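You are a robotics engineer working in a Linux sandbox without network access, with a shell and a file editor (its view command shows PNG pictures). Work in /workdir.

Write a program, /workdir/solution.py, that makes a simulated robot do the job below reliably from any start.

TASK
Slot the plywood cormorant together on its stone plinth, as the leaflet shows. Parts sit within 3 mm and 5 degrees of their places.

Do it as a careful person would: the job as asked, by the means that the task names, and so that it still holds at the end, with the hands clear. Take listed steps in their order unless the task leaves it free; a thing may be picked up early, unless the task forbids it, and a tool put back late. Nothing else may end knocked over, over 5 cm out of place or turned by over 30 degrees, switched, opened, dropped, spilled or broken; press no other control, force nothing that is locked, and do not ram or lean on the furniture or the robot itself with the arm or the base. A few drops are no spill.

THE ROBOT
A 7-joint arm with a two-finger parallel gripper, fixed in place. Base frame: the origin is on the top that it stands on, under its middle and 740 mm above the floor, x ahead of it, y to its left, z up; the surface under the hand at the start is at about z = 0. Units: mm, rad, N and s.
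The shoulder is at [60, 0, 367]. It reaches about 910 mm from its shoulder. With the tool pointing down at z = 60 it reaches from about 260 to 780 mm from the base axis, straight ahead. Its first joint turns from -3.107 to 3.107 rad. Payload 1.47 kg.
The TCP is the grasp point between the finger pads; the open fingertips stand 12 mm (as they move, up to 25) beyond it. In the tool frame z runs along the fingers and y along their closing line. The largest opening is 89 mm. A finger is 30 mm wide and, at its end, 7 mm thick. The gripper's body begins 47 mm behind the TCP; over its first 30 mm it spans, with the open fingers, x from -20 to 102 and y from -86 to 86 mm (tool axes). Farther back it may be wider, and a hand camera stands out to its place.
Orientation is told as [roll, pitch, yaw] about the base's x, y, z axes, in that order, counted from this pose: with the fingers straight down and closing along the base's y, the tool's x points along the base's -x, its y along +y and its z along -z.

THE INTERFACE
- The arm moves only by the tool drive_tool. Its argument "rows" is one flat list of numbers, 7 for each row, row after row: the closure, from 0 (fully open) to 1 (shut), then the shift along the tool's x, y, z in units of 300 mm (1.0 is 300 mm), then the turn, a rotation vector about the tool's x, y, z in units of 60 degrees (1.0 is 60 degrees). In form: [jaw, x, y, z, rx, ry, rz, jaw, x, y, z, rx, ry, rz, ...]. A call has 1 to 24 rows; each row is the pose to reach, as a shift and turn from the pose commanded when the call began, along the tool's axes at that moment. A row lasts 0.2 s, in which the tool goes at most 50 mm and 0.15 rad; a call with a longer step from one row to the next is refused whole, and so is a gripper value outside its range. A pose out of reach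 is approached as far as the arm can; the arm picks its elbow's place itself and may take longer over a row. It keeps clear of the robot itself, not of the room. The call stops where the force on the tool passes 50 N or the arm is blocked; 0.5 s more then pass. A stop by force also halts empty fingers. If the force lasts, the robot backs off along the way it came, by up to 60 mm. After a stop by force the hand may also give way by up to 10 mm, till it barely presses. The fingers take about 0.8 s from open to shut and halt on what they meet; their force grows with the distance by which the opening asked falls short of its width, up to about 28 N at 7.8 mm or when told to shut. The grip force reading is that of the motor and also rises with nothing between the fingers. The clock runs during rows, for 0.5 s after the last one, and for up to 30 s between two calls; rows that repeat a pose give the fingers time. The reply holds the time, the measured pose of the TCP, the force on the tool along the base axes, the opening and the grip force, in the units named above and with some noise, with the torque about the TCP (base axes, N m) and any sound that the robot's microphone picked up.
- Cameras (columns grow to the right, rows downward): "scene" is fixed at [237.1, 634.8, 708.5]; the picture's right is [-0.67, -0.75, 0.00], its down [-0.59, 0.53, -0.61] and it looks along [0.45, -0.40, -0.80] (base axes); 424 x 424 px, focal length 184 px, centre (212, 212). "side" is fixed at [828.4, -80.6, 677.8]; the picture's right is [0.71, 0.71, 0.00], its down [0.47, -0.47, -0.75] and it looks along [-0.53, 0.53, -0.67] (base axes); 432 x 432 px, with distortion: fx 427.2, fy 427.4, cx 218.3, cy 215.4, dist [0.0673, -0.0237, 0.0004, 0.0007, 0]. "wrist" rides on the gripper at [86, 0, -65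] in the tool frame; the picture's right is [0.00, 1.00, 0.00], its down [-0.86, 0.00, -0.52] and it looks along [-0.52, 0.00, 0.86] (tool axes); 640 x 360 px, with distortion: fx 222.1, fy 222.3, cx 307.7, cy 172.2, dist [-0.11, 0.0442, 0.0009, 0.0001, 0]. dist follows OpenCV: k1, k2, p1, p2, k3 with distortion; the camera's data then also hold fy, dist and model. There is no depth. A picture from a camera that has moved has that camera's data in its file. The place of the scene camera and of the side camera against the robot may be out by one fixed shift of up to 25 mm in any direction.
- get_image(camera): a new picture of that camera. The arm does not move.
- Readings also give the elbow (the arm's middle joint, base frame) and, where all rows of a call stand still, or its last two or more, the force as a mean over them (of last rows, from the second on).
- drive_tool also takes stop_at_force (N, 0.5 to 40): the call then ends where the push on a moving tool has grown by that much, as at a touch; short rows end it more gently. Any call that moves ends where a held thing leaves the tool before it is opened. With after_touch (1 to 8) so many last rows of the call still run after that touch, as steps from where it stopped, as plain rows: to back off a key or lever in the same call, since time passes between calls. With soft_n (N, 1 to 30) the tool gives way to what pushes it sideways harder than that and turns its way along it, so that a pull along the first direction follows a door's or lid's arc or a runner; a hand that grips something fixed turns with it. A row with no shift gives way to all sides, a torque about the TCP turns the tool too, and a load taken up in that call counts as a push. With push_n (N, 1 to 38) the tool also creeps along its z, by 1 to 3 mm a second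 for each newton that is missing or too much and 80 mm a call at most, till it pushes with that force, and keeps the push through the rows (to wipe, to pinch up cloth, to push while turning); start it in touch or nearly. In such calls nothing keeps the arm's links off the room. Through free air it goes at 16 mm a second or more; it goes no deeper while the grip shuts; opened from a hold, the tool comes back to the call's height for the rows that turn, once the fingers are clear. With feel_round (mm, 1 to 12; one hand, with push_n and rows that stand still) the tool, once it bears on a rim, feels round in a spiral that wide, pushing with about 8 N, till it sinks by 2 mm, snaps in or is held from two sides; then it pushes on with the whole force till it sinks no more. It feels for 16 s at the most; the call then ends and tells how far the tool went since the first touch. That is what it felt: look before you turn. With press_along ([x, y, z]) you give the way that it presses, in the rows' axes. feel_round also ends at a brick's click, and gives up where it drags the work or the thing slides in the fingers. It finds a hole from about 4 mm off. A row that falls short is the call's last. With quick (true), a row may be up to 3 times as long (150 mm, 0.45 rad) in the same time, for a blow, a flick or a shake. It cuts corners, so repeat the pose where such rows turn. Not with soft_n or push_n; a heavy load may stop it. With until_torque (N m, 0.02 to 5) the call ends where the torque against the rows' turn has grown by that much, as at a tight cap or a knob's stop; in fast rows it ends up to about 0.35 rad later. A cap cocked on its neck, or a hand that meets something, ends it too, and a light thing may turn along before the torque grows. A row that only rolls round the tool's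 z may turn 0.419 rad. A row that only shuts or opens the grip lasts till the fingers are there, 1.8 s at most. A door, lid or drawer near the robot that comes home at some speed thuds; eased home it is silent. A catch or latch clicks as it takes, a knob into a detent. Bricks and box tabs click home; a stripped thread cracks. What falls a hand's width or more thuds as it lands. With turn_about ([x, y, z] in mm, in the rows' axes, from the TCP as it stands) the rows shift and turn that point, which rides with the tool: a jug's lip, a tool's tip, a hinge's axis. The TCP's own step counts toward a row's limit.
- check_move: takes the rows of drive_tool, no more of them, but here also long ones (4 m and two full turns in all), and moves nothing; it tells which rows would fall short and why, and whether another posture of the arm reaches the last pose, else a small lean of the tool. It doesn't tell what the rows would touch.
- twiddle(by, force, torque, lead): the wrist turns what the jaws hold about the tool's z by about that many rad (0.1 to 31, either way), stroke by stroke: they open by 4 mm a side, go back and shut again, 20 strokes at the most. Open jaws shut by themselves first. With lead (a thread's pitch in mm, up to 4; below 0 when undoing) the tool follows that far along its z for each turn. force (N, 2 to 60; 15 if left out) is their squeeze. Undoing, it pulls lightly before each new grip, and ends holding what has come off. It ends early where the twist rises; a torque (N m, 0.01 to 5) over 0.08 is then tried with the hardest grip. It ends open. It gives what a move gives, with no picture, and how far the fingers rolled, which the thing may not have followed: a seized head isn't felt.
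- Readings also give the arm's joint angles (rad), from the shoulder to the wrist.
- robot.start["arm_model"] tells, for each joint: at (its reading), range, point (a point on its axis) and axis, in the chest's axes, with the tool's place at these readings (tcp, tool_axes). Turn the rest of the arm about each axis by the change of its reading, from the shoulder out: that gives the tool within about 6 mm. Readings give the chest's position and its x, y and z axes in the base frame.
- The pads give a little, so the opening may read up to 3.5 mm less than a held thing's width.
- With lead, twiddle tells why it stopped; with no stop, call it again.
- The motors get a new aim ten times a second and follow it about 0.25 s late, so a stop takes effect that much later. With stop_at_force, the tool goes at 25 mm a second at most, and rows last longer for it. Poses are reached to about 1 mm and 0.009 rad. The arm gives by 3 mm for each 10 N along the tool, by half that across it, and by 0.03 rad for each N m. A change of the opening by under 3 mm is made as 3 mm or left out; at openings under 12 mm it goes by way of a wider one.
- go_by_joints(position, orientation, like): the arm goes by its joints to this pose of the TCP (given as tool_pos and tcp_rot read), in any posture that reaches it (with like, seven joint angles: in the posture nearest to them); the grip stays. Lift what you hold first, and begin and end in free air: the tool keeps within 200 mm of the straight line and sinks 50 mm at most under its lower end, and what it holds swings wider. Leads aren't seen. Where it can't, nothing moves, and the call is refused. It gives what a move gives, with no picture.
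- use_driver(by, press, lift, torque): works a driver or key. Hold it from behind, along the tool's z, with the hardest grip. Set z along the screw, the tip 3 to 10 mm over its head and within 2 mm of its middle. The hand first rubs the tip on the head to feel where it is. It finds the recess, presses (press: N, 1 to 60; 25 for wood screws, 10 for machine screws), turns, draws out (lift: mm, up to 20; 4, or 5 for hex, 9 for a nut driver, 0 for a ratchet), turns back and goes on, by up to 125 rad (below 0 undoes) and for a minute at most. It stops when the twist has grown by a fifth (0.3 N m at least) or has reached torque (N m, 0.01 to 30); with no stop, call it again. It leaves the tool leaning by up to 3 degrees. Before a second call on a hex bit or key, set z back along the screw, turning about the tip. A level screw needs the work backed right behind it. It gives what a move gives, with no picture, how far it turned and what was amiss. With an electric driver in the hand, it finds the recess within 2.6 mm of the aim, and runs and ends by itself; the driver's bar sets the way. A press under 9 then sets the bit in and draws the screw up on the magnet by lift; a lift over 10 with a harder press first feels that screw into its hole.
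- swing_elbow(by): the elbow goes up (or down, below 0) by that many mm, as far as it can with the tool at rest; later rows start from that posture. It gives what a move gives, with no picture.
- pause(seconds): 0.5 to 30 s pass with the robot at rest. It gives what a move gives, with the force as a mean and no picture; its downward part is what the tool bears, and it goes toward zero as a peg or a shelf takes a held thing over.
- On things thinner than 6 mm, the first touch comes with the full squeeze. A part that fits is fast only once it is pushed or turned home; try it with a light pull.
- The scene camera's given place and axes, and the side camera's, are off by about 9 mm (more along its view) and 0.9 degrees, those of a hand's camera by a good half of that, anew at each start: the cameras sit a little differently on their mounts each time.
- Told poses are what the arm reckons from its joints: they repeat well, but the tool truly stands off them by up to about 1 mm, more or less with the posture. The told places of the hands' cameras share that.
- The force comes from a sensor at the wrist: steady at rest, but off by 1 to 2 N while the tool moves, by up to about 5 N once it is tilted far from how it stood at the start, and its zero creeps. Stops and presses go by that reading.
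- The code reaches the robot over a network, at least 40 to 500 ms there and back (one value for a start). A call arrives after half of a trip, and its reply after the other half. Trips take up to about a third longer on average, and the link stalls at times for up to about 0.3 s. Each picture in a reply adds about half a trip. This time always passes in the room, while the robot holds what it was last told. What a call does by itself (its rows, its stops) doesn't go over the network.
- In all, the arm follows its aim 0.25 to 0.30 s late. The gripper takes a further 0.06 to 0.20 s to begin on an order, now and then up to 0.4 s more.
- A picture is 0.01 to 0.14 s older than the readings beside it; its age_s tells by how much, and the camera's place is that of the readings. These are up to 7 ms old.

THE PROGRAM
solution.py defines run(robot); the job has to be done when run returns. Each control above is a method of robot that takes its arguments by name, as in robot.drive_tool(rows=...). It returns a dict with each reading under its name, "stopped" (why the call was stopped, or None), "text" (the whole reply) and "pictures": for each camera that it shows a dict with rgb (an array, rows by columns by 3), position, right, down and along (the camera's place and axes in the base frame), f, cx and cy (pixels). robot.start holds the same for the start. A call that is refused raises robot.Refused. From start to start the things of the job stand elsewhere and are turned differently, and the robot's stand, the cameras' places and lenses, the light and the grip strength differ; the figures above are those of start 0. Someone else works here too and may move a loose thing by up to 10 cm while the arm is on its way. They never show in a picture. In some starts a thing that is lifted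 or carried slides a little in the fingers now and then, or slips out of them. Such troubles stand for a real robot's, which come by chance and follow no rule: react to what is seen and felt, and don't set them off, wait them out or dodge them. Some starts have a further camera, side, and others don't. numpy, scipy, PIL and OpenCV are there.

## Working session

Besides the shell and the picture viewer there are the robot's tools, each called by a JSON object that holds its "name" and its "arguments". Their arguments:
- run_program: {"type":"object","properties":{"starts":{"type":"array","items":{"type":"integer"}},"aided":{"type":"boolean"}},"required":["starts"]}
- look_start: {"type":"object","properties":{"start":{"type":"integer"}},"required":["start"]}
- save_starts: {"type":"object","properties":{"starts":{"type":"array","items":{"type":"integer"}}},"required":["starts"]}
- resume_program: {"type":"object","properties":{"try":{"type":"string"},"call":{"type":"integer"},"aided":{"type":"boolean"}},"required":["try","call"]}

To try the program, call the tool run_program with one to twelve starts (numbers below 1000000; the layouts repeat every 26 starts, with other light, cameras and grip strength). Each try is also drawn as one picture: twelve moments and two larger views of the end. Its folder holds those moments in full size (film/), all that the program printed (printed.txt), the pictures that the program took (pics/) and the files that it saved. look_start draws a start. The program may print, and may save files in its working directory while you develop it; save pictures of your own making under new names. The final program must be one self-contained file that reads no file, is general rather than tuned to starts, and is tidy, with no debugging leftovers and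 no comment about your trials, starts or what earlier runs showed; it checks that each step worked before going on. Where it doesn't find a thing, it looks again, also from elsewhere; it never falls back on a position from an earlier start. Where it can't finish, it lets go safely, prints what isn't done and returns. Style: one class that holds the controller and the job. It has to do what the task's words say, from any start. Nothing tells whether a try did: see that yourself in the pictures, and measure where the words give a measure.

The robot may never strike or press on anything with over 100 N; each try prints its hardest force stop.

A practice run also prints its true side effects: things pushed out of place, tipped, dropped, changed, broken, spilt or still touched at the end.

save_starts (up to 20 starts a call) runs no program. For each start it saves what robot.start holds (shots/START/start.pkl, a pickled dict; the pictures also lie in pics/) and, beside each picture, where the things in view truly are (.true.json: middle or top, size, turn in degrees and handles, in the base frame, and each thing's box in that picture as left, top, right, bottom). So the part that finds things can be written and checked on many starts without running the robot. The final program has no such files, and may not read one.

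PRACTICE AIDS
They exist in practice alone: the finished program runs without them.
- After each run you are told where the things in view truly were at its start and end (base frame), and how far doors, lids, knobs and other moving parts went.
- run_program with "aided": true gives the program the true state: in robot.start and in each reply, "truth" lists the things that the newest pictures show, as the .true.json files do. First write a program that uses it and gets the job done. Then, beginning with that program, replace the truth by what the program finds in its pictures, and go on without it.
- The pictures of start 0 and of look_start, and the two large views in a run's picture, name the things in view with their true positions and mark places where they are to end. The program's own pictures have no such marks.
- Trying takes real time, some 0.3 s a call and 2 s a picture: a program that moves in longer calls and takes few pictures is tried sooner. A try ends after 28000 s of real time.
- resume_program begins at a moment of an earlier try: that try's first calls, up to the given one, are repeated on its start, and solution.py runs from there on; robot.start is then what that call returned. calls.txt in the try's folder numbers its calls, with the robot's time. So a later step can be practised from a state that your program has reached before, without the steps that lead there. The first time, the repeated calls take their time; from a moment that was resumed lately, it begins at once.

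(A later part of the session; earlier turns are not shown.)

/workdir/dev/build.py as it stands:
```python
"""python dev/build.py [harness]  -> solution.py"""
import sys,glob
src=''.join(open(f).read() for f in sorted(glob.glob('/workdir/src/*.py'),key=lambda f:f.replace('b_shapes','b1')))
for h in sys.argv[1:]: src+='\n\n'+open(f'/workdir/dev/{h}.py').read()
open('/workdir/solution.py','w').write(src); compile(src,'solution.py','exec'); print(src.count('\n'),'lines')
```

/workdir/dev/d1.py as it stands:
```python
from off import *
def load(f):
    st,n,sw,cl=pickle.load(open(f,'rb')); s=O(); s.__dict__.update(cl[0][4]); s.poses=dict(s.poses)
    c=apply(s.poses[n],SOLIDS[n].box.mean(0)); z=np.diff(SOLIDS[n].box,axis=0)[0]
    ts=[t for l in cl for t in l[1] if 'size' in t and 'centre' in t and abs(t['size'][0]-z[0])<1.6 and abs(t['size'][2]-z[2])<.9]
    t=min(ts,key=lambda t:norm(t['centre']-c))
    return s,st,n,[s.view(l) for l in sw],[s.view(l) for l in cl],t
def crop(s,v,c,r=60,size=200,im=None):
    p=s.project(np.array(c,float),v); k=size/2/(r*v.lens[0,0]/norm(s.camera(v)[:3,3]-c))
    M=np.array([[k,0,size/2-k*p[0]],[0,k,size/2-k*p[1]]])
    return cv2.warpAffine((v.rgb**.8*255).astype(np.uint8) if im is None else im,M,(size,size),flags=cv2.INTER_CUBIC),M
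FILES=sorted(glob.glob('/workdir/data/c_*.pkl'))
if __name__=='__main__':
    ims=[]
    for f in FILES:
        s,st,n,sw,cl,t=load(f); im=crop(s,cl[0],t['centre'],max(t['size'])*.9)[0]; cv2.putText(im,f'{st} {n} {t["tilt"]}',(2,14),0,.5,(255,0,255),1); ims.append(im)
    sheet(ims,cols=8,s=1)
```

```bash
cd /workdir && cat src/e_job.py
```

```text
    # ---- finding things ----

    def tour(self, poses):
        """Takes a picture from each of the poses that can be reached."""
        for pose in poses:
            if self.travel(pose, STROKE):
                yield self.look()

    def overview(self):
        """Looks over the table from high up until the plinth shows. Gives that picture."""
        for azimuth, pitch in itertools.product((25, -20, 70), (-25, -5)):
            self.drive(shift((410 - self.tool()[2, 3]) * Z) @ self.tool(), 30)
            pose = shift(60 * X) @ turn(Z, azimuth) @ shift((400, 0, 430)) @ turn(Y, pitch) @ turn(X, 180)
            self.swing(pose, self.solve(pose))
            view = self.look()
            score, plinth = self.spot_plinth([view], self.camera(view)[:3, 3])
            if score > 0.6:
                self.poses['plinth'] = plinth
                return view
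        raise RuntimeError('the plinth is not to be seen')

    def sweep(self, middle):
        """Pictures of the board from above its four quarters, from slightly different places each time."""
        views = []
        for x, y in np.array(((-180, -80), (180, -80), (180, 80), (-180, 80))) + self.random.uniform(-20, 20, (4, 2)):
            over = [middle @ shift((x * inset, y, 260)) @ turn(Z, yaw * np.sign(y)) @ turn(X, 180)
                    for inset in (1, 0.5) for yaw in (90, -90)]
            views += itertools.islice(self.tour(over), 1)
        return views

    def explore(self):
        """Finds the plinth, calibrates the hand's camera on it, and finds the board, the parts and their racks."""
        views = [self.overview()]
        self.balance_white(views[0])
        plinth = self.poses['plinth']
        self.walls = [plinth @ turn(Z, side) @ shift(195 * Y) for side in (0, 180)]
        azimuth = np.degrees(np.arctan2(plinth[1, 3], plinth[0, 3] - 60))
        views += self.tour(viewpoint(apply(plinth, 30 * Z), distance, azimuth + yaw, pitch, roll)
                           for distance, yaw, pitch, roll in ((320, 135, 0, 0), (300, 90, 10, 20), (290, 45, -20, 0),
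                                                              (310, -45, 0, -20), (290, -90, -20, 0),
                                                              (310, -135, 10, 0)))
        views += self.sweep(plinth)
        poses, support = self.fit(['plinth'], views, (10, 10, 3, 0, 0, 5), (10, 6, 3, 1.5), mount=(6, 6, 6, 1, 1, 1))
        if support < 0.75:
            raise RuntimeError('the plinth could not be measured')
        self.poses.update(poses)
        self.ground, board = poses['plinth'][2, 3], self.spot_board(views)
        for name in PARTS:
            self.seek(name, views, [plan_grid(board, *BOARD[:2], 4)], 0.3, 0.5)
        if 'body' not in self.poses:
            raise RuntimeError('the body was not found')
        behind = apply(inv(board), self.poses['body'][:3, 3])[1] > 0
        self.walls = [board @ turn(Z, 0 if behind else 180) @ shift((BOARD[1] + 10) * Y)]
        self.racks = {name: self.poses[name] for name in PARTS if name in self.poses and self.standing(self.poses[name])}
        self.board, self.headroom = shift((self.ground - board[2, 3]) * Z) @ board, 0

    def survey(self):
        """Finds the sculpture and all loose parts anew."""
        self.doubt, self.headroom = True, 190
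        views = self.sweep(self.board)
        known, (_, spotted) = self.poses['plinth'], self.spot_plinth(views, self.board[:3, 3])
        fits = []
        for pose in (known, spotted, spotted @ turn(Z, 180)):
            self.poses.update(self.carried(self.stack('plinth'), pose))
            poses, _ = self.fit(['plinth'], views, (5, 5, 1, 0, 0, 3), (12, 6, 3, 1.5))
            self.poses.update(self.carried(self.stack('plinth'), poses['plinth']))
            poses, support = self.fit(self.stack('plinth'), views, (1, 1, 1, 0, 0, 1))
            fits.append((support + 0.1 * (pose is known), poses['plinth']))
        self.poses.update(self.carried(self.stack('plinth'), max(fits, key=rating)[1]))
        if not self.measure_sculpture(views):
            self.poses.update(self.carried(self.stack('plinth'), known))
            raise RuntimeError('the sculpture was not found')
        areas = [plan_grid(self.board, BOARD[0] + margin, BOARD[1] + margin, 5) for margin in (10, 200)]
        for name in PARTS[len(self.built):]:
            self.seek(name, views, areas, 0.02, 0.5)
        self.doubt, self.headroom = False, 0

    def seek(self, name, views, areas, least, sure):
        """Tells whether a loose part shows with the least support, and corrects or forgets its pose.

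        Until its support is sure, the grids of places in areas are searched one after another.
        """
        found = [(least, None)] + ([self.measure(name, self.poses[name], views)] if name in self.poses else [])
        for area, standing in itertools.product(areas, (True, False)):
            if max(map(rating, found)) < sure:
                found += [self.measure(name, pose, views) for pose in self.search(name, views, area, standing)]
        support, pose = max(found, key=rating)
        if pose is not None and support < sure:
            centre = shift(SOLIDS[name].centre)
            rolled = [pose @ centre @ turn(Y, roll) @ inv(centre) for roll in range(20, 360, 20)]
            support, pose = max(found + [self.measure(name, guess, views) for guess in rolled], key=rating)
        if pose is not None:
            self.poses[name] = pose
        return pose is not None

    def standing(self, pose):
        return tilt(pose) < 12 and abs(pose[2, 3] - self.ground) < 2

    def measure(self, name, guess, views):
        """Corrects a guess at a loose part's pose. Gives how well the pictures bear it out, and the pose."""
        def rate(pose, spread, bonus):
            self.poses[name] = pose
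            poses, support = self.fit([name], views, spread, pivot=pose @ shift(SOLIDS[name].centre))
            self.poses.update(poses)
            return support + bonus - self.blemish(name, views), self.poses.pop(name)

        results = [rate(guess, (4, 4, 4, 5, 5, 5), 0)]
        if tilt(guess) < 12 and abs(guess[2, 3] - self.ground) < 5:
            support, pose = rate(shift((*guess[:2, 3], self.ground)) @ turn(Z, heading(guess)), (5, 5, 0.5, 0, 0, 5), 0.04)
            if self.standing(pose):
                results.append((support, shift((self.ground - pose[2, 3]) * Z) @ pose))
        return max(results, key=rating)

    def close_looks(self, name):
        """Takes pictures of a thing from nearby: from four sides, and then squarely at its faces."""
        pose, obstacles = self.poses[name], self.obstacles()
        target = apply(pose, SOLIDS[name].centre)
        facing = heading(pose @ turn(Z, 90)) if not lying(pose) else heading(pose)
        for slant, yaws in ((0.6, [facing + 45 + 90 * k for k in range(4)]), (0.95, [facing, facing + 180])):
            while yaws:
                yaw = min(yaws, key=lambda yaw: abs(wrap(np.radians(yaw - heading(self.tool())))))
                yaws.remove(yaw)
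                poses = (leaned_out(viewpoint(target, distance, yaw, slant=slant), target, lean)
                         for lean in (0, 15, 30) for distance in range(190, 300, 25))
                roomy = (pose for pose in poses
                         if self.clearance(pose, STROKE, obstacles, 23) > 22 and self.strain([pose]) < 3)
                yield from itertools.islice(self.tour(roomy), 1)

    def locate(self, name):
        """Measures a loose part from nearby; one that may have moved gets all the looks and a search."""
        if name not in self.poses:
            self.doubt = True
            raise RuntimeError(f'the {name} part was not found')
        views, place = [], apply(self.poses[name], SOLIDS[name].centre)
        for view in self.close_looks(name):
            views.append(view)
            if len(views) > 1 and name not in self.handled:
                known = self.poses[name]
                support, pose = self.measure(name, known, views)
                if support > 0.5 and self.standing(pose) and difference(pose, self.racks.get(name, pose))[0] < 5:
                    self.poses[name] = pose
                    return
                self.poses[name] = known
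        if len(views) < 2 or not self.seek(name, views, [plan_grid(shift(place), 90, 90, 4)], 0.3, 1):
            self.decoys.append((name, place))
            self.doubt = True
            raise RuntimeError(f'the {name} part is not where it seemed to be')

    # ---- the sculpture ----

    def stack(self, base):
        """A thing and all that has been built onto it."""
        return [base] + [name for part in self.built if JOINTS[part].base == base for name in self.stack(part)]

    def carried(self, names, pose):
        """The poses of things when the first goes to that pose and the rest go along."""
        return {name: pose @ inv(self.poses[names[0]]) @ self.poses[name] for name in names}

    def seat(self, name):
        return self.poses[JOINTS[name].base] @ JOINTS[name].seat

    def measure_sculpture(self, views):
        """Corrects the sculpture's place, and its lean in the joints. Tells whether the pictures show it there.

        A body that has left the plinth no longer counts as built, nor what was on it.
        """
        for names in (self.stack('plinth'), ['plinth']):
            poses, support = self.fit(names, views, (5, 5, 1, 0, 0, 3))
            if support > 0.5:
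                break
        else:
            return False
        self.poses.update(self.carried(self.stack('plinth'), poses['plinth']))
        if 'body' in self.built:
            support, poses = max(
                (self.fit(self.stack('body'), views, spread, reaches)[::-1]
                 for spread, reaches in (((0.5, 0.3, 0.5, 1, 0.5, 0.3), (3, 1.5)), ((2, 1, 2, 2, 4, 1), (12, 6, 3, 1.5)))),
                key=lambda fit: fit[0] - 0.05 * abs(fit[1]['body'][2, 0]) * 57)
            if support > 0.3:
                self.poses.update(poses)
            elif self.doubt:
                del self.built[1:]
            else:
                return False
        self.level('plinth', self.ground)
        if 'body' in self.built:
            self.level('body', self.seat('body')[2, 3] + 30 * abs(self.poses['body'][2, 0]))
        return True

    def level(self, base, height):
        """Corrects the known height of a thing and of all that it bears."""
        self.poses.update(self.carried(self.stack(base), shift((height - self.poses[base][2, 3]) * Z) @ self.poses[base]))

    def cocked(self):
        return 'body' in self.built and abs(self.poses['body'][2, 0]) > 0.03

    def press_body(self):
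        """Presses the body home with the shut fingers, over the middle of its foot."""
        body, obstacles = self.poses['body'], self.obstacles()
        points = apply(inv(body), np.vstack([apply(self.poses[name], SOLIDS[name].cloud) for name in self.stack('body')]))
        points = points[(abs(points[:, 0]) < 15) & (abs(points[:, 1]) < 25)]
        top = apply(body, points[points[:, 2].argmax()])
        poses = [shift(top + 10 * Z) @ turn(Z, heading(body) + yaw) @ DOWN @ shift(-fingertip(6) * Z)
                 for yaw in range(0, 360, 90)]
        pose = min(poses, key=lambda pose: self.strain([pose]) + self.crowding([pose], 6, obstacles))
        if self.travel(pose, 6):
            self.lower(pose[2, 3] - 16, 12)
            self.drive(shift(40 * Z) @ pose, 10)
        self.doubt = True

    def inspect(self, name):
        """Tells whether a part is seen to sit in its seat, and counts it as built if so."""
        views, centre = [], shift(SOLIDS[name].centre)
        for view in self.close_looks(name):
            views.append(view)
            if len(views) > 1 and self.measure_sculpture(views):
                seat = self.poses[name] = self.seat(name)
                poses, support = self.fit([name], views, (2, 2, 3, 2, 2, 2), pivot=seat @ centre)
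                distance, angle = difference(seat @ centre, poses[name] @ centre)
                if support > 0.4 and distance < 2.5 and angle < 4.5:
                    self.built.append(name)
                    return True
        return False

    # ---- choosing a grip ----

    def strain(self, poses):
        """A cost for nearing the wrist's or the elbow's limit at these poses; infinite if one is out of reach."""
        postures = [self.solve(pose) for pose in poses]
        if any(joints is None for joints in postures):
            return np.inf
        elbow, wrist = np.array(postures)[:, [3, 6]].T
        return 10 * max(0, 0.7 - elbow.min()) + 8 * max(0, abs(wrist).max() - 2.5) + 0.3 * np.ptp(wrist)

    def crowding(self, poses, opening, obstacles):
        """A cost for the hand's nearness to things at these poses; infinite if it would touch one."""
        gap = 5
        for pose in poses:
            gap = self.clearance(pose, opening, obstacles, gap)
            if gap < 0.5:
                return np.inf
        return 2 * (5 - gap)

    def exit(self, name, pose, obstacles):
        """The shifts by which a part leaves its place: straight up, or first out from under an overhang."""
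        tree, points = cKDTree(obstacles), apply(pose, SOLIDS[name].cloud[::3])
        ways = [[45 * Z]] + [[lift * Z, lift * Z + aside, 45 * Z + aside]
                             for distance, lift, yaw in itertools.product((25, 50, 80), (25, 14), range(0, 360, 45))
                             for aside in [apply(turn(Z, yaw), distance * X)]]
        for shifts in ways:
            corners = [shift(offset) for offset in (14 * Z, *shifts, shifts[-1] + 110 * Z)]
            if all(np.isinf(tree.query(apply(step, points), distance_upper_bound=3)[0]).all()
                   for start, end in zip(corners, corners[1:]) for step in path(start, end, 4)):
                return shifts
        return ways[0]

    def plan(self, name, pose, grips, seats, joint):
        """A good way to take a part from a pose to one of the seats, or None."""
        costs, holds, openings = map(np.array, zip(*grips))
        others = self.obstacles(name)
        around, shifts = np.vstack([others, apply(pose, SOLIDS[name].cloud)]), self.exit(name, pose, others)

        @functools.cache
        def taking(index):
            opening = openings[index]
            pick = shift(2 * (opening > 20) * Z) @ pose @ holds[index]
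            ready = pick @ shift(-45 * Z)
            cost = self.crowding([pick, pick @ shift(-20 * Z), ready, shift(50 * Z) @ ready], opening, around)
            if cost < np.inf:
                leaving = [shift(offset) @ pick for offset in (3 * Z, 15 * Z, *shifts, shifts[-1] + 45 * Z)]
                cost += self.crowding(leaving, max(6, opening - 12), others)
            return cost if cost < np.inf and self.strain([pick, ready]) < np.inf else np.inf

        def placing(place, opening):
            rise = 0
            while rise <= joint.play:
                gap = self.clearance(shift(rise * Z) @ place, opening, others, 2)
                if gap > 1.8:
                    stations = [shift(height * Z) @ place for height in (rise + 5, 30, 50, 70, 95)]
                    return 0.3 * rise + self.crowding(stations, opening, others), rise
                rise += 2 - gap
            return np.inf, rise

        seats = np.reshape(seats, (-1, 4, 4))
        leans = 180 - np.minimum(tilt(pose @ holds), tilt(seats[:, None] @ holds))
        floors = np.where(leans < 65, costs + 0.15 * (np.maximum(leans - 35, 0) + tilt(seats)[:, None]), np.inf)
        best, limit = None, np.inf
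        for seat, index in zip(*np.unravel_index(floors.argsort(axis=None), floors.shape)):
            if floors[seat, index] >= limit:
                break
            cost, grip = floors[seat, index] + taking(index), holds[index]
            if cost < limit:
                pick, place = pose @ grip, seats[seat] @ grip
                extra, rise = placing(place, openings[index])
                if cost + extra < limit:
                    cost += extra + self.strain([place, shift(50 * Z) @ place, shift(45 * Z) @ pick, pick])
                    if cost < limit:
                        best = SimpleNamespace(cost=cost, grip=grip, opening=openings[index], exit=shifts, index=seat,
                                               rise=rise)
                        limit = cost - 0.3
        return best

    def rack_seats(self, name, least=-1):
        """Poses for a part in its own and other empty racks: upright, or with its z rising by more than least."""
        def empty(rack):
            return all(norm(apply(pose, SOLIDS[other].centre)[:2] - rack[:2, 3]) > 35
                       for other, pose in self.poses.items() if other != name)

        racks = [rack @ shift(np.mean(RAIL_ENDS[other]) * X) for other, rack in self.racks.items()
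                 if other == name or name != 'body']
        racks = sorted(filter(empty, racks), key=lambda rack: abs(norm(rack[:2, 3]) - 500))
        return [rack @ turn(Z, flip) @ stance for rack in racks[:3] for flip in (0, 180)
                for stance in stances(name) if stance[2, 2] > min(least, 0.99)]

    def free_place(self, name, attitude):
        """A roomy pose for a part that rests on the board in an attitude."""
        shape, obstacles = SOLIDS[name], self.obstacles(name)
        points = apply(attitude, shape.cloud - shape.centre)
        low = cKDTree(obstacles[obstacles[:, 2] < 150, :2])
        places = plan_grid(self.board, BOARD[0] - 50, BOARD[1] - 45, 15).reshape(-1, 3)
        room = low.query(places[:, None, :2] + points[::len(points) // 40, :2])[0].min(1)
        merit = np.minimum(room, 40) - 0.03 * abs(norm(places[:, :2], axis=1) - 480)
        place = places[(merit + self.random.normal(0, 2, len(room))).argmax()]
        return shift(place - points[:, 2].min() * Z) @ attitude @ shift(-shape.centre)

    # ---- handling ----

    def pick(self, name, way):
        """Takes a part and lifts it clear."""
        pose = self.poses[name] @ way.grip
        if not self.travel(pose @ shift(-45 * Z), way.opening):
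            raise RuntimeError(f'there is no way to the {name} part')
        self.handled.add(name)
        self.settle(pose @ shift(-28 * Z))
        if not self.drive(pose, 4, stop_at_force=5) and difference(self.tool(), pose)[0] > 4:
            self.release(way.opening)
            raise RuntimeError(f'the fingers met something beside the {name} part')
        self.set_fingers(0)
        if not max(3, way.opening - 20) < self.now['width'] < way.opening - 3:
            self.release(way.opening)
            raise RuntimeError(f'the fingers missed the {name} part')
        error = inv(self.tool()) @ pose
        self.held, self.grip = name, way.grip @ shift(-error[:3, 3] * (1, 0, 1))
        *via, goal = (shift(offset) @ self.tool() for offset in way.exit)
        self.move(goal, 5, via=via, stop_at_force=15)

    def release(self, opening):
        """Lets go and draws the fingers back."""
        self.held = None
        self.set_fingers(opening)
        self.drive(self.tool() @ shift(-45 * Z), 12)

    def lower(self, height, push):
        """Goes down to a height. After a touch the hand gives way, which leads it toward a slot's middle."""
        for turn_number in range(4):
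            start = self.tool()
            if self.drive(shift((height - start[2, 3]) * Z) @ start, 1.5, stop_at_force=push):
                return
            if self.tool()[2, 3] < height + 2 or turn_number and start[2, 3] - self.tool()[2, 3] < 0.5:
                return

    def peck(self, home, way, joint):
        """Lowers the held part toward a pose of the tool from just over the slot. Gives the height that is left."""
        ready = shift((joint.entry + 7) * Z) @ home
        self.drive(shift(max(0, ready[2, 3] - self.tool()[2, 3]) * Z) @ self.tool(), 5, stop_at_force=15)
        self.settle(ready)
        self.lower(home[2, 3] + way.rise, joint.push)
        return self.tool()[2, 3] - home[2, 3]

    def insert(self, way, seat, joint):
        """Feels the held part into its seat and lets go. Tells whether it went in; on the board it always lets go.

        Each miss makes the places nearby less likely. Of two slots that cross, a low stop shows that one was met.
        """
        offsets = plan_grid(np.eye(4), 4, 4, 0.2)
        belief, aim, stops = np.exp(-(offsets ** 2).sum(2) / 6), np.zeros(3), []
        leeway = np.array([np.inf if joint.base == 'board' else 1.2, 0.6])
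        for _ in range(8):
            stops.append((self.peck(seat @ shift(aim) @ self.grip, way, joint), aim))
            (deepest, best), (highest, _) = min(stops, key=rating), max(stops, key=rating)
            if deepest - max(0, highest - joint.entry) < max(joint.play, way.rise + 1.5):
                break
            along, across = np.moveaxis(np.exp(-((offsets - aim)[..., :2] / leeway) ** 4), 2, 0)
            if joint.base not in PARTS[1:]:
                belief *= 1.02 - along * across
            elif stops[-1][0] < joint.entry - 9:
                belief *= 0.1 + abs(along - across)
            else:
                belief *= 0.1 + (1 - along) * (1 - across)
            belief *= 1.02 - along * across
            aim = offsets.reshape(-1, 3)[gaussian_filter(belief, 2).argmax()]
        else:
            if joint.base != 'board':
                return False
        if stops[-1][0] > deepest + 2:
            self.peck(seat @ shift(best) @ self.grip, way, joint)
        self.release(way.opening)
        return True

    def carry(self, seat, joint):
        if not self.travel(shift((joint.entry + 20) * Z) @ seat @ self.grip, 0):
            raise RuntimeError(f'there is no way to carry the {self.held} part')

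    def aim(self, name):
        """Corrects the sculpture's place across a part's slot by a picture. Tells whether it shows there."""
        base = JOINTS[name].base
        names = ['orange', 'yellow', 'red'] if base == 'orange' else self.stack(base)
        poses, support = self.fit(names, [self.look()], (0, 2, 0, 0, 0, 0.5 * (base == 'plinth')), pivot=self.seat(name))
        if support > 0.3:
            self.poses.update(poses)
        return support > 0.3

    def fit_in(self, name, way):
        """Slots the held part into the sculpture."""
        joint, flip = JOINTS[name], flips(name)[way.index]
        self.carry(self.seat(name) @ flip, joint)
        hover = self.tool()
        if not self.aim(name):
            self.doubt = True
            raise RuntimeError('the sculpture is not where it was')
        if not self.insert(way, self.seat(name) @ flip, joint):
            lowest = self.tool()
            self.move(hover, 5, stop_at_force=15)
            if not self.aim(name):
                self.doubt = True
                self.drive(lowest, 2, stop_at_force=joint.push)
                self.release(way.opening)
            raise RuntimeError(f'the {name} part does not go in')

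    def set_down(self, way, seat, joint):
        self.carry(seat, joint)
        self.insert(way, seat, joint)

    def put_back(self):
        """Stands the held part in an empty rack or, failing that, sets it down wherever it can."""
        name, opening = self.held, min(self.now['width'] + 10, STROKE)
        self.drive(shift(20 * Z) @ self.tool(), 5, stop_at_force=15)
        place = self.free_place(name, frame(self.poses[name][:3, :3]))
        for seats, joint in ((self.rack_seats(name), INTO_RACK), ([place], ONTO_BOARD)):
            way = self.held and self.plan(name, self.poses[name], [(0, self.grip, opening)], seats, joint)
            if way:
                self.attempt(self.set_down, way, seats[way.index], joint)
        if self.held:
            self.lower(self.ground, ONTO_BOARD.push)
            self.release(opening)
            self.doubt = True

    def transfer(self, name, grips, seats, joint):
        """Moves a part to one of the seats, if there is a way. Tells whether there was."""
        way = self.plan(name, self.poses[name], grips, seats, joint)
        if way:
            self.pick(name, way)
            self.set_down(way, seats[way.index], joint)
        return bool(way)

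    def rescue(self, name):
        """Brings a part that cannot be fitted from where it is one step on: into a rack, or to a better place."""
        pose, grips = self.poses[name], [*face_grips(name), *edge_grips(name)]
        racks = self.rack_seats(name, -1 if lying(pose) else pose[2, 2] + 0.2)
        if self.transfer(name, grips, racks, INTO_RACK):
            return
        flat = turn(X, np.copysign(90, pose[2, 1]))
        for yaw in self.random.permutation(range(0, 360, 45)):
            place = self.free_place(name, turn(Z, yaw) @ flat)
            if self.plan(name, pose, grips, [place], ONTO_BOARD) and self.plan(name, place, grips, racks, INTO_RACK):
                break
        else:
            place = self.free_place(name, frame(pose[:3, :3]))
        if not self.transfer(name, grips, [place], ONTO_BOARD):
            raise RuntimeError(f'the {name} part cannot be taken from where it is')

    # ---- the job ----

    def install(self, name):
        """One step toward bringing a part to its seat."""
        centre = SOLIDS[name].centre
        if name in self.poses and norm(apply(self.poses[name] - self.seat(name), centre)) < 10 and self.inspect(name):
            return
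        self.locate(name)
        seats = [self.seat(name) @ flip for flip in flips(name)]
        way = self.plan(name, self.poses[name], top_grips(name), seats, JOINTS[name])
        if not way:
            self.rescue(name)
            return
        self.pick(name, way)
        self.fit_in(name, way)
        if not self.inspect(name):
            raise RuntimeError(f'the {name} part does not sit in its place')

    def let_go(self):
        """Frees the fingers after a setback."""
        if self.held:
            self.put_back()
        elif self.opening == 0:
            self.release(min(self.now['width'] + 14, STROKE))

    def step(self):
        self.let_go()
        if self.board is None:
            self.explore()
        if self.doubt:
            self.survey()
        if self.cocked():
            self.press_body()
        else:
            self.install(PARTS[len(self.built)])

    def attempt(self, action, *arguments):
        try:
            action(*arguments)
        except (RuntimeError, self.robot.Refused) as setback:
            print(f'Setback: {setback}.')

    def build(self):
        steps = Counter()
        while len(self.built) < len(PARTS) and steps[len(self.built)] < 14:
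            steps[len(self.built)] += 1
            self.attempt(self.step)
        self.attempt(self.let_go)
        self.attempt(self.drive, shift(max(0, 330 - self.tool()[2, 3]) * Z) @ self.tool(), 30)
        missing = PARTS[len(self.built):]
        print(f'Not done: {", ".join(missing)}.' if missing else 'The cormorant is complete.')


def run(robot):
    Cormorant(robot).build()
```

```bash
cd /workdir && cat dev/h.py dev/drop.py dev/p1.py dev/lg.sh dev/ed.py dev/tr.py; ls runs | tail -30
```

```text
import pickle,time,traceback
np.set_printoptions(precision=1,suppress=True,linewidth=200)
def six(T): return np.r_[T[:3,3],np.degrees(rotation_vector(T))]
class Dev(Cormorant):
    log=[]; tag=''; truth=[]; full=[]
    def say(s,*a):
        s.full.append('%.0f '%s.now['t']+' '.join(str(x) for x in a))
    def look(s):
        r=s.robot; got=[]
        s.robot=SimpleNamespace(get_image=lambda camera:(got.append(r.get_image(camera=camera)),got[0])[1])
        try: v=super().look()
        finally: s.robot=r
        d=got[0]; s.truth=d.get('truth') or []; s.watch(); v.n=len(s.log)
        st=dict(poses={k:p.copy() for k,p in s.poses.items()},racks=dict(s.racks),built=list(s.built),held=s.held,grip=s.grip,mount=s.mount.copy(),white=s.white,ground=s.ground,board=s.board,walls=s.walls,headroom=s.headroom)
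        s.log.append((s.tag,s.truth,{k:x for k,x in s.now.items() if k not in('pictures','truth')},dict(d['pictures']['wrist']),st)); return v
    last={}
    def watch(s):
        for t in s.truth:
            if 'size' not in t or 'centre' not in t: continue
            if t['name'] in('stone plinth','sculpture board'):
                o=s.last.get(t['name'])
                if o and norm(np.subtract(o['centre'],t['centre']))>2.5: s.say('MOVED',t['name'],o['centre'],t['centre'],o['yaw'],t['yaw']); print(s.full[-1])
                s.last[t['name']]=t
    def off(s,n,T=None):
        T=s.poses[n] if T is None else T; b=SOLIDS[n].box; c=apply(T,b.mean(0)); z=b[1]-b[0]
        ts=[t for t in s.now.get('truth') or s.truth if 'size' in t and 'centre' in t and abs(t['size'][0]-z[0])<1.6 and abs(t['size'][2]-z[2])<.9]
        P=s.last.get('stone plinth')
        if not ts or not P: return '?'
        t=min(ts,key=lambda t:norm(t['centre']-c)); d=P['centre']-apply(s.poses['plinth'],15*Z)
        return '%s tilt %s'%(T[:3,:3].T@(t['centre']-c-d),t['tilt'])
    def fit(s,names,views,spread,*a,**k):
        p,sup=super().fit(names,views,spread,*a,**k); n=names[0]; c=shift(SOLIDS[n].centre)
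        s.say('   fit',n,len(names),[v.n for v in views] if len(views)<5 else len(views),six(inv(s.poses[n]@c)@p[n]@c),'%.2f'%sup); return p,sup
    def survey(s):
        s.tag='survey'; s.say('survey'); super().survey(); s.say('mount',s.mount,'ground %.1f'%s.ground,'missing',[n for n in PARTS if n not in s.poses])
    def explore(s):
        s.tag='explore'; super().explore(); s.say('mount',s.mount,'ground %.1f'%s.ground,'missing',[n for n in PARTS if n not in s.poses])
    def locate(s,n):
        s.tag='loc_'+n; super().locate(n); s.say('located',n,s.off(n),'est tilt %.0f lean %.0f'%(tilt(s.poses[n]),np.degrees(np.arcsin(abs(s.poses[n][2,1])))),apply(inv(s.board)@s.poses[n],SOLIDS[n].centre))
    def inspect(s,n):
        s.tag='insp_'+n; ok=super().inspect(n); s.say('INSPECT',n,ok,s.off(n,s.seat(n))); s.story+=[n+'.']*(ok and n in s.troubled); return ok
    troubled=set()
    def plan(s,n,*a,**k):
        t=time.process_time(); w=super().plan(n,*a,**k); s.say('plan',n,w and 'cost %.1f rise %.1f %s'%(w.cost,w.rise,six(w.grip@DOWN)),'cpu %.1f'%(time.process_time()-t)); return w
    def pick(s,n,w):
        s.tag='pick_'+n
        if s.joint: s.story.append('%s>%s%.0f'%('face' if w.opening<=20 else 'edge','rack' if s.joint is INTO_RACK else 'board',tilt(s.seats[w.index]))); s.say('TRANSFER',n,s.story[-1],'tilts %.0f %.0f'%(180-tilt(s.poses[n]@w.grip),180-tilt(s.seats[w.index]@w.grip)),'open %.0f'%w.opening,'exit',w.exit[-1]); s.joint=None
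        super().pick(n,w); s.tag='held_'+n; s.say('picked',n,s.now['width'],s.off(n))
    def peck(s,home,w,j):
        h=super().peck(home,w,j); s.say('peck %.1f'%h,'rise %.1f'%w.rise,'at',(inv(s.aimed@s.grip)@home)[[0,1],3],s.off(s.held)); s.jams+=[h]*int(h>max(j.play,w.rise+1.5)); return h
    def insert(s,w,seat,j):
        s.aimed=seat
        if j.base=='board': s.look()
        return super().insert(w,seat,j)
    def press_body(s): s.say('PRESS',np.degrees(s.poses['body'][2,0])); s.story.append('PRESS'); super().press_body()
    def take(s,r):
        if r.get('sound'): s.say('sound',r['sound'])
        if r['stopped'] and 'force' not in r['stopped'] and 'push' not in r['stopped']: s.say('stopped',r['stopped'][:80])
        super().take(r)
    def drive(s,g,step,**k):
        ok=super().drive(g,step,**k)
        if not ok and k.get('stop_at_force',99)>12: s.say('STOP',s.now['stopped'],s.now['ft_force'],six(inv(s.tool())@g),s.now['joint angles'])
        return ok
    jams=[]
    def swing(s,g,q):
        t=s.now['t']; q0=s.now['joint angles']; super().swing(g,q); s.say('   swing dq %.2f t %.1f err %.2f'%(abs(q-q0).max(),s.now['t']-t,abs(q-s.now['joint angles']).max()),np.array(difference(g,s.tool())))
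    def route(s,g,o):
        r=super().route(g,o)
        if r is None: s.say('no route',s.tool()[:3,3],g[:3,3])
        return r
    def attempt(s,f,*a):
        try: f(*a)
        except (RuntimeError,s.robot.Refused) as e: s.say('SETBACK',e); s.story.append('!'+str(e).replace('the ','')[:34])
    story=[]
    def transfer(s,n,g,seats,j):
        s.joint=j; s.seats=seats; ok=super().transfer(n,g,seats,j); s.joint=None; return ok
    joint=None
HARNESS=[Dev]
def run(robot):
    j=HARNESS[-1](robot); t=time.time()
    try: j.build()
    except Exception: traceback.print_exc()
    finally:
        print(' '.join(j.story)); print('t',j.now['t'],'pics',len(j.log),'real %.0f cpu %.0f'%(time.time()-t,time.process_time()),'jams',len(j.jams))
        open('full.txt','w').write('\n'.join(j.full)+'\n'); pickle.dump(j.log,open('log.pkl','wb'))
class Drop(Dev):
    dropping=None
    def drive(s,goal,step,via=(),**k):
        if s.held not in s.plans or not len(via): return super().drive(goal,step,via=via,**k)
        d=s.plans.pop(s.held); c=[s.tool(),*via,goal]; P=[p for a,b in zip(c,c[1:]) for p in path(a,b,step)]
        i=int(np.clip(d*len(P),0,len(P)-1))
        if i>15: super().drive(P[i-12],step,via=P[:i-12]); P=P[i-11:]; i=11
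        P=[s.tool()] if d<0 else P[:i+3]
        rows=[(1 if j<i else .8,*e[:3,3]/300,*rotation_vector(e)*3/np.pi) for j,e in enumerate(inv(s.tool())@np.array(P+P[-1:]*2))]
        n,s.held=s.held,None; s.take(s.robot.drive_tool(rows=np.ravel(rows).tolist())); del s.poses[n]; s.doubt=True; s.troubled.add(n)
        s.say('DROP',n,'%.2f'%d,s.tool()[:3,3]); raise RuntimeError('DROP '+n)
    def build(s):
        rng=np.random.default_rng(int(abs(sum(s.now['joint angles']))*1e4+s.now['pictures']['wrist']['rgb'].sum()))
        s.plans={n:rng.uniform(0,1) for n in rng.choice(PARTS,4,replace=False)}; super().build()
HARNESS.append(Drop)
from d1 import *
R={**pickle.load(open('/workdir/data/poses0.pkl','rb')),**pickle.load(open('/workdir/data/poses1.pkl','rb'))}
class P(Cormorant):
    def transfer(s,n,grips,seats,joint):
        w=s.plan(n,s.poses[n],grips,seats,joint); s.calls+=1
        if w:
            s.acts.append(('rack' if joint is INTO_RACK else 'board')+'(%s a%.0f c%.0f r%.0f t%.0f>%.0f)'%('face' if w.opening<=20 else 'edge',tilt(seats[w.index]),w.cost-.15*tilt(seats[w.index]),w.rise,*[np.degrees(np.arccos(-(T@w.grip)[2,2])) for T in (s.poses[n],seats[w.index])])); s.poses[n]=seats[w.index]
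        return bool(w)
    def seat(s,n):
        b=JOINTS[n].base
        return (s.poses[b] if b=='plinth' or b in s.built else s.seat(b))@JOINTS[n].seat
def make(f):
    st,n,sw,cl=pickle.load(open(f,'rb')); s=P(SimpleNamespace(start=pickle.load(open(f'/workdir/shots/{st}/start.pkl','rb')))); s.__dict__.update(cl[0][4]); s.headroom=0; s.now=cl[-1][2]
    s.poses={k:p for k,p in s.poses.items() if k=='plinth' or k in s.built}
    for k in PARTS[PARTS.index(n)+1:]:
        if k in s.racks: s.poses[k]=s.racks[k]
    s.poses[n]=R[f]; s.acts=[]; s.calls=0
    return s,st,n
if __name__=='__main__':
  for f in FILES[int(sys.argv[1])::2]:
    if R[f] is None: continue
    s,st,n=make(f); t0=time.process_time(); p0=s.poses[n]
    for k in range(4):
        w=s.plan(n,s.poses[n],top_grips(n),[s.seat(n)@q for q in flips(n)],JOINTS[n])
        if w: s.acts.append('OK'); break
        try: s.rescue(n)
        except RuntimeError as e: s.acts.append('NONE'); break
    if s.acts!=['OK']: print(st,n,'%.0f'%np.degrees(np.arcsin(abs(p0[2,1]))),apply(inv(s.board)@p0,SOLIDS[n].centre).round(),*s.acts,'%.0fs'%(time.process_time()-t0),flush=True)
# lg.sh run from to [pattern to drop]
awk -v a=$2 -v b=$3 '$1>=a && $1<=b' /workdir/runs/$1/full.txt | grep -vE "swing dq|^[0-9]+ +fit |mount|plan \w+ None${4:+|$4}" | sed -E 's/  +/ /g; s/\[ /[/g; s/ \]/]/g; s/cpu.*//' | cut -c1-130
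V='/workdir/src/d_vision.py'; J='/workdir/src/e_job.py'; M='/workdir/src/c_motion.py'; B='/workdir/src/b_shapes.py'; G='/workdir/src/b4_grips.py'; S='/workdir/src/b2_solids.py'; A='/workdir/src/a_geometry.py'; H='/workdir/dev/h.py'
def sub(f,a,b):
    s=open(f).read(); assert s.count(a)==1,(f,a,s.count(a)); open(f,'w').write(s.replace(a,b))
def between(f,a,b,new):
    s=open(f).read(); i=s.index(a); j=s.index(b,i); open(f,'w').write(s[:i]+new+s[j:])
import pickle,sys,numpy as np
L=pickle.load(open(f'/workdir/runs/{sys.argv[1]}/log.pkl','rb')); last=None
for i,l in enumerate(L):
    for t in l[1]:
        if sys.argv[2] in t['name'] and 'centre' in t:
            if last is None or np.linalg.norm(np.subtract(t['centre'],last))>2.5: print(i,l[0],'t %.0f'%l[2]['t'],np.round(t['centre']),t['tilt'],'prev',L[i-1][0],'%.0f'%L[i-1][2]['t']); last=t['centre']
013_start1
014_start1
014_start10
014_start4
014_start7
015_start1
015_start10
015_start13
015_start16
015_start19
015_start7
016_start11
016_start12
016_start14
016_start15
016_start2
016_start3
016_start5
016_start6
016_start8
016_start9
017_start0
017_start1
017_start17
017_start2
017_start20
017_start4
017_start6
017_start9
018_start0
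```

```bash
cd /workdir/dev && export OMP_NUM_THREADS=1 && (timeout 500 python p1.py 0 > /tmp/p0.txt 2>&1 & timeout 500 python p1.py 1 > /tmp/p1.txt 2>&1; wait); cat /tmp/p0.txt /tmp/p1.txt | cut -c1-170
```

```text
11 orange 55 [158. 120.  19.] rack(edge a0 c1 r0 t21>34) OK 1s
11 tail 0 [192.  67.  24.] rack(edge a0 c16 r0 t39>58) OK 1s
11 white 0 [185.  60.  22.] rack(face a60 c9 r1 t56>50) OK 1s
11 wing2 61 [  9. 103.  26.] rack(edge a74 c8 r0 t52>49) OK 3s
12 body 85 [102.  51.  14.] rack(edge a3 c20 r0 t35>59) OK 3s
12 orange 78 [-174.  -66.   11.] rack(edge a30 c9 r4 t20>58) OK 2s
14 brown 89 [131.  77.   9.] board(edge a90 c2 r1 t1>0) rack(edge a0 c21 r5 t50>40) OK 10s
14 red 90 [136.  67.   4.] rack(edge a30 c18 r4 t50>47) OK 2s
14 wave 69 [-177.   91.   12.] rack(edge a90 c19 r0 t32>59) OK 4s
14 wing1 90 [-7. 79. 33.] rack(edge a5 c12 r3 t32>61) OK 7s
15 tail 89 [-288.   34.   16.] board(edge a90 c3 r0 t1>0) rack(edge a70 c25 r1 t32>60) OK 14s
15 wing1 62 [232.   0.  31.] rack(edge a5 c8 r0 t25>43) OK 2s
2 tail 79 [-183.    6.   16.] board(edge a90 c3 r1 t27>25) rack(edge a0 c16 r5 t50>46) OK 9s
2 wing1 0 [277. -10.  38.] rack(face a101 c14 r0 t8>56) OK 2s
2 yellow 78 [-141.   17.   11.] rack(edge a30 c11 r5 t44>42) OK 2s
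5 wing1 82 [243.  86.  10.] board(edge a90 c11 r7 t21>25) rack(edge a101 c19 r0 t32>60) rack(edge a5 c9 r0 t45>64) OK 21s
5 yellow 89 [ 2. 96.  4.] rack(edge a30 c10 r0 t49>40) OK 2s
8 tail 77 [-335.   13.   11.] rack(edge a70 c4 r3 t42>40) OK 1s
8 wing1 68 [-21.  46.  22.] rack(edge a74 c14 r5 t47>51) OK 3s
9 brown 90 [-154.  -65.    4.] board(edge a90 c14 r1 t0>0) rack(edge a60 c20 r6 t50>40) OK 9s
9 red 0 [-35. -28.  90.] rack(edge a0 c1 r0 t28>28) OK 1s
9 wing2 90 [155.  -4.   4.] board(edge a90 c16 r3 t25>25) rack(edge a5 c20 r0 t50>41) OK 21s
12 brown 89 [-133.  -33.    4.] board(edge a90 c6 r1 t25>25) rack(edge a30 c18 r2 t50>40) OK 15s
12 red 70 [-142.  -82.   13.] rack(edge a60 c9 r6 t51>57) OK 1s
12 wave 88 [ 195. -136.    4.] rack(edge a90 c10 r0 t50>41) board(edge a90 c5 r0 t29>29) OK 110s
12 wing2 82 [232.   3.  20.] rack(edge a101 c8 r0 t46>45) OK 5s
14 body 90 [-68.  -1.  33.] rack(edge a3 c9 r0 t50>40) OK 4s
14 white 35 [206. 122.  20.] board(edge a90 c13 r18 t12>50) rack(edge a30 c15 r4 t50>40) OK 16s
15 brown 89 [-192. -140.    4.] board(edge a90 c8 r1 t1>0) rack(edge a30 c22 r2 t56>35) OK 14s
15 red 76 [-296.  -78.   10.] rack(edge a30 c6 r0 t40>40) OK 5s
15 wing2 90 [232.   7.  15.] rack(edge a74 c12 r0 t32>62) board(face a74 c7 r0 t6>6) OK 7s
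2 white 64 [-307.  -92.   14.] board(edge a90 c11 r1 t26>0) rack(edge a60 c24 r6 t56>41) OK 14s
5 tail 75 [-172.    7.   10.] rack(edge a70 c21 r1 t19>60) OK 1s
6 wing1 64 [-96.  43.  21.] rack(edge a101 c10 r0 t49>45) OK 3s
8 white 90 [-115. -105.    5.] rack(edge a60 c14 r5 t50>43) OK 2s
8 yellow 75 [-194.   15.   12.] rack(edge a60 c13 r0 t54>52) OK 1s
9 tail 74 [-246.  -13.   12.] rack(edge a0 c3 r0 t35>40) OK 1s
9 yellow 76 [-196.   70.   10.] board(edge a90 c19 r5 t33>32) rack(edge a60 c17 r4 t50>45) OK 15s
```

View /workdir/start0/pics/000_scene.png

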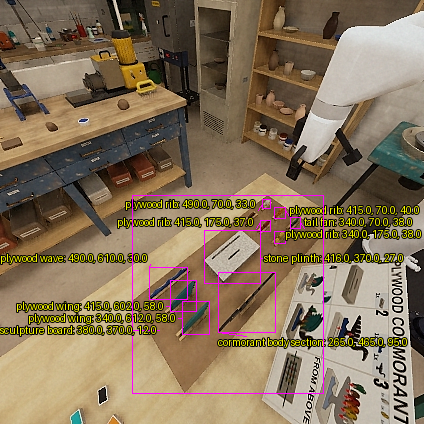

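```bash
cd /workdir && python dev/build.py h
```

```text
1432 lines
```

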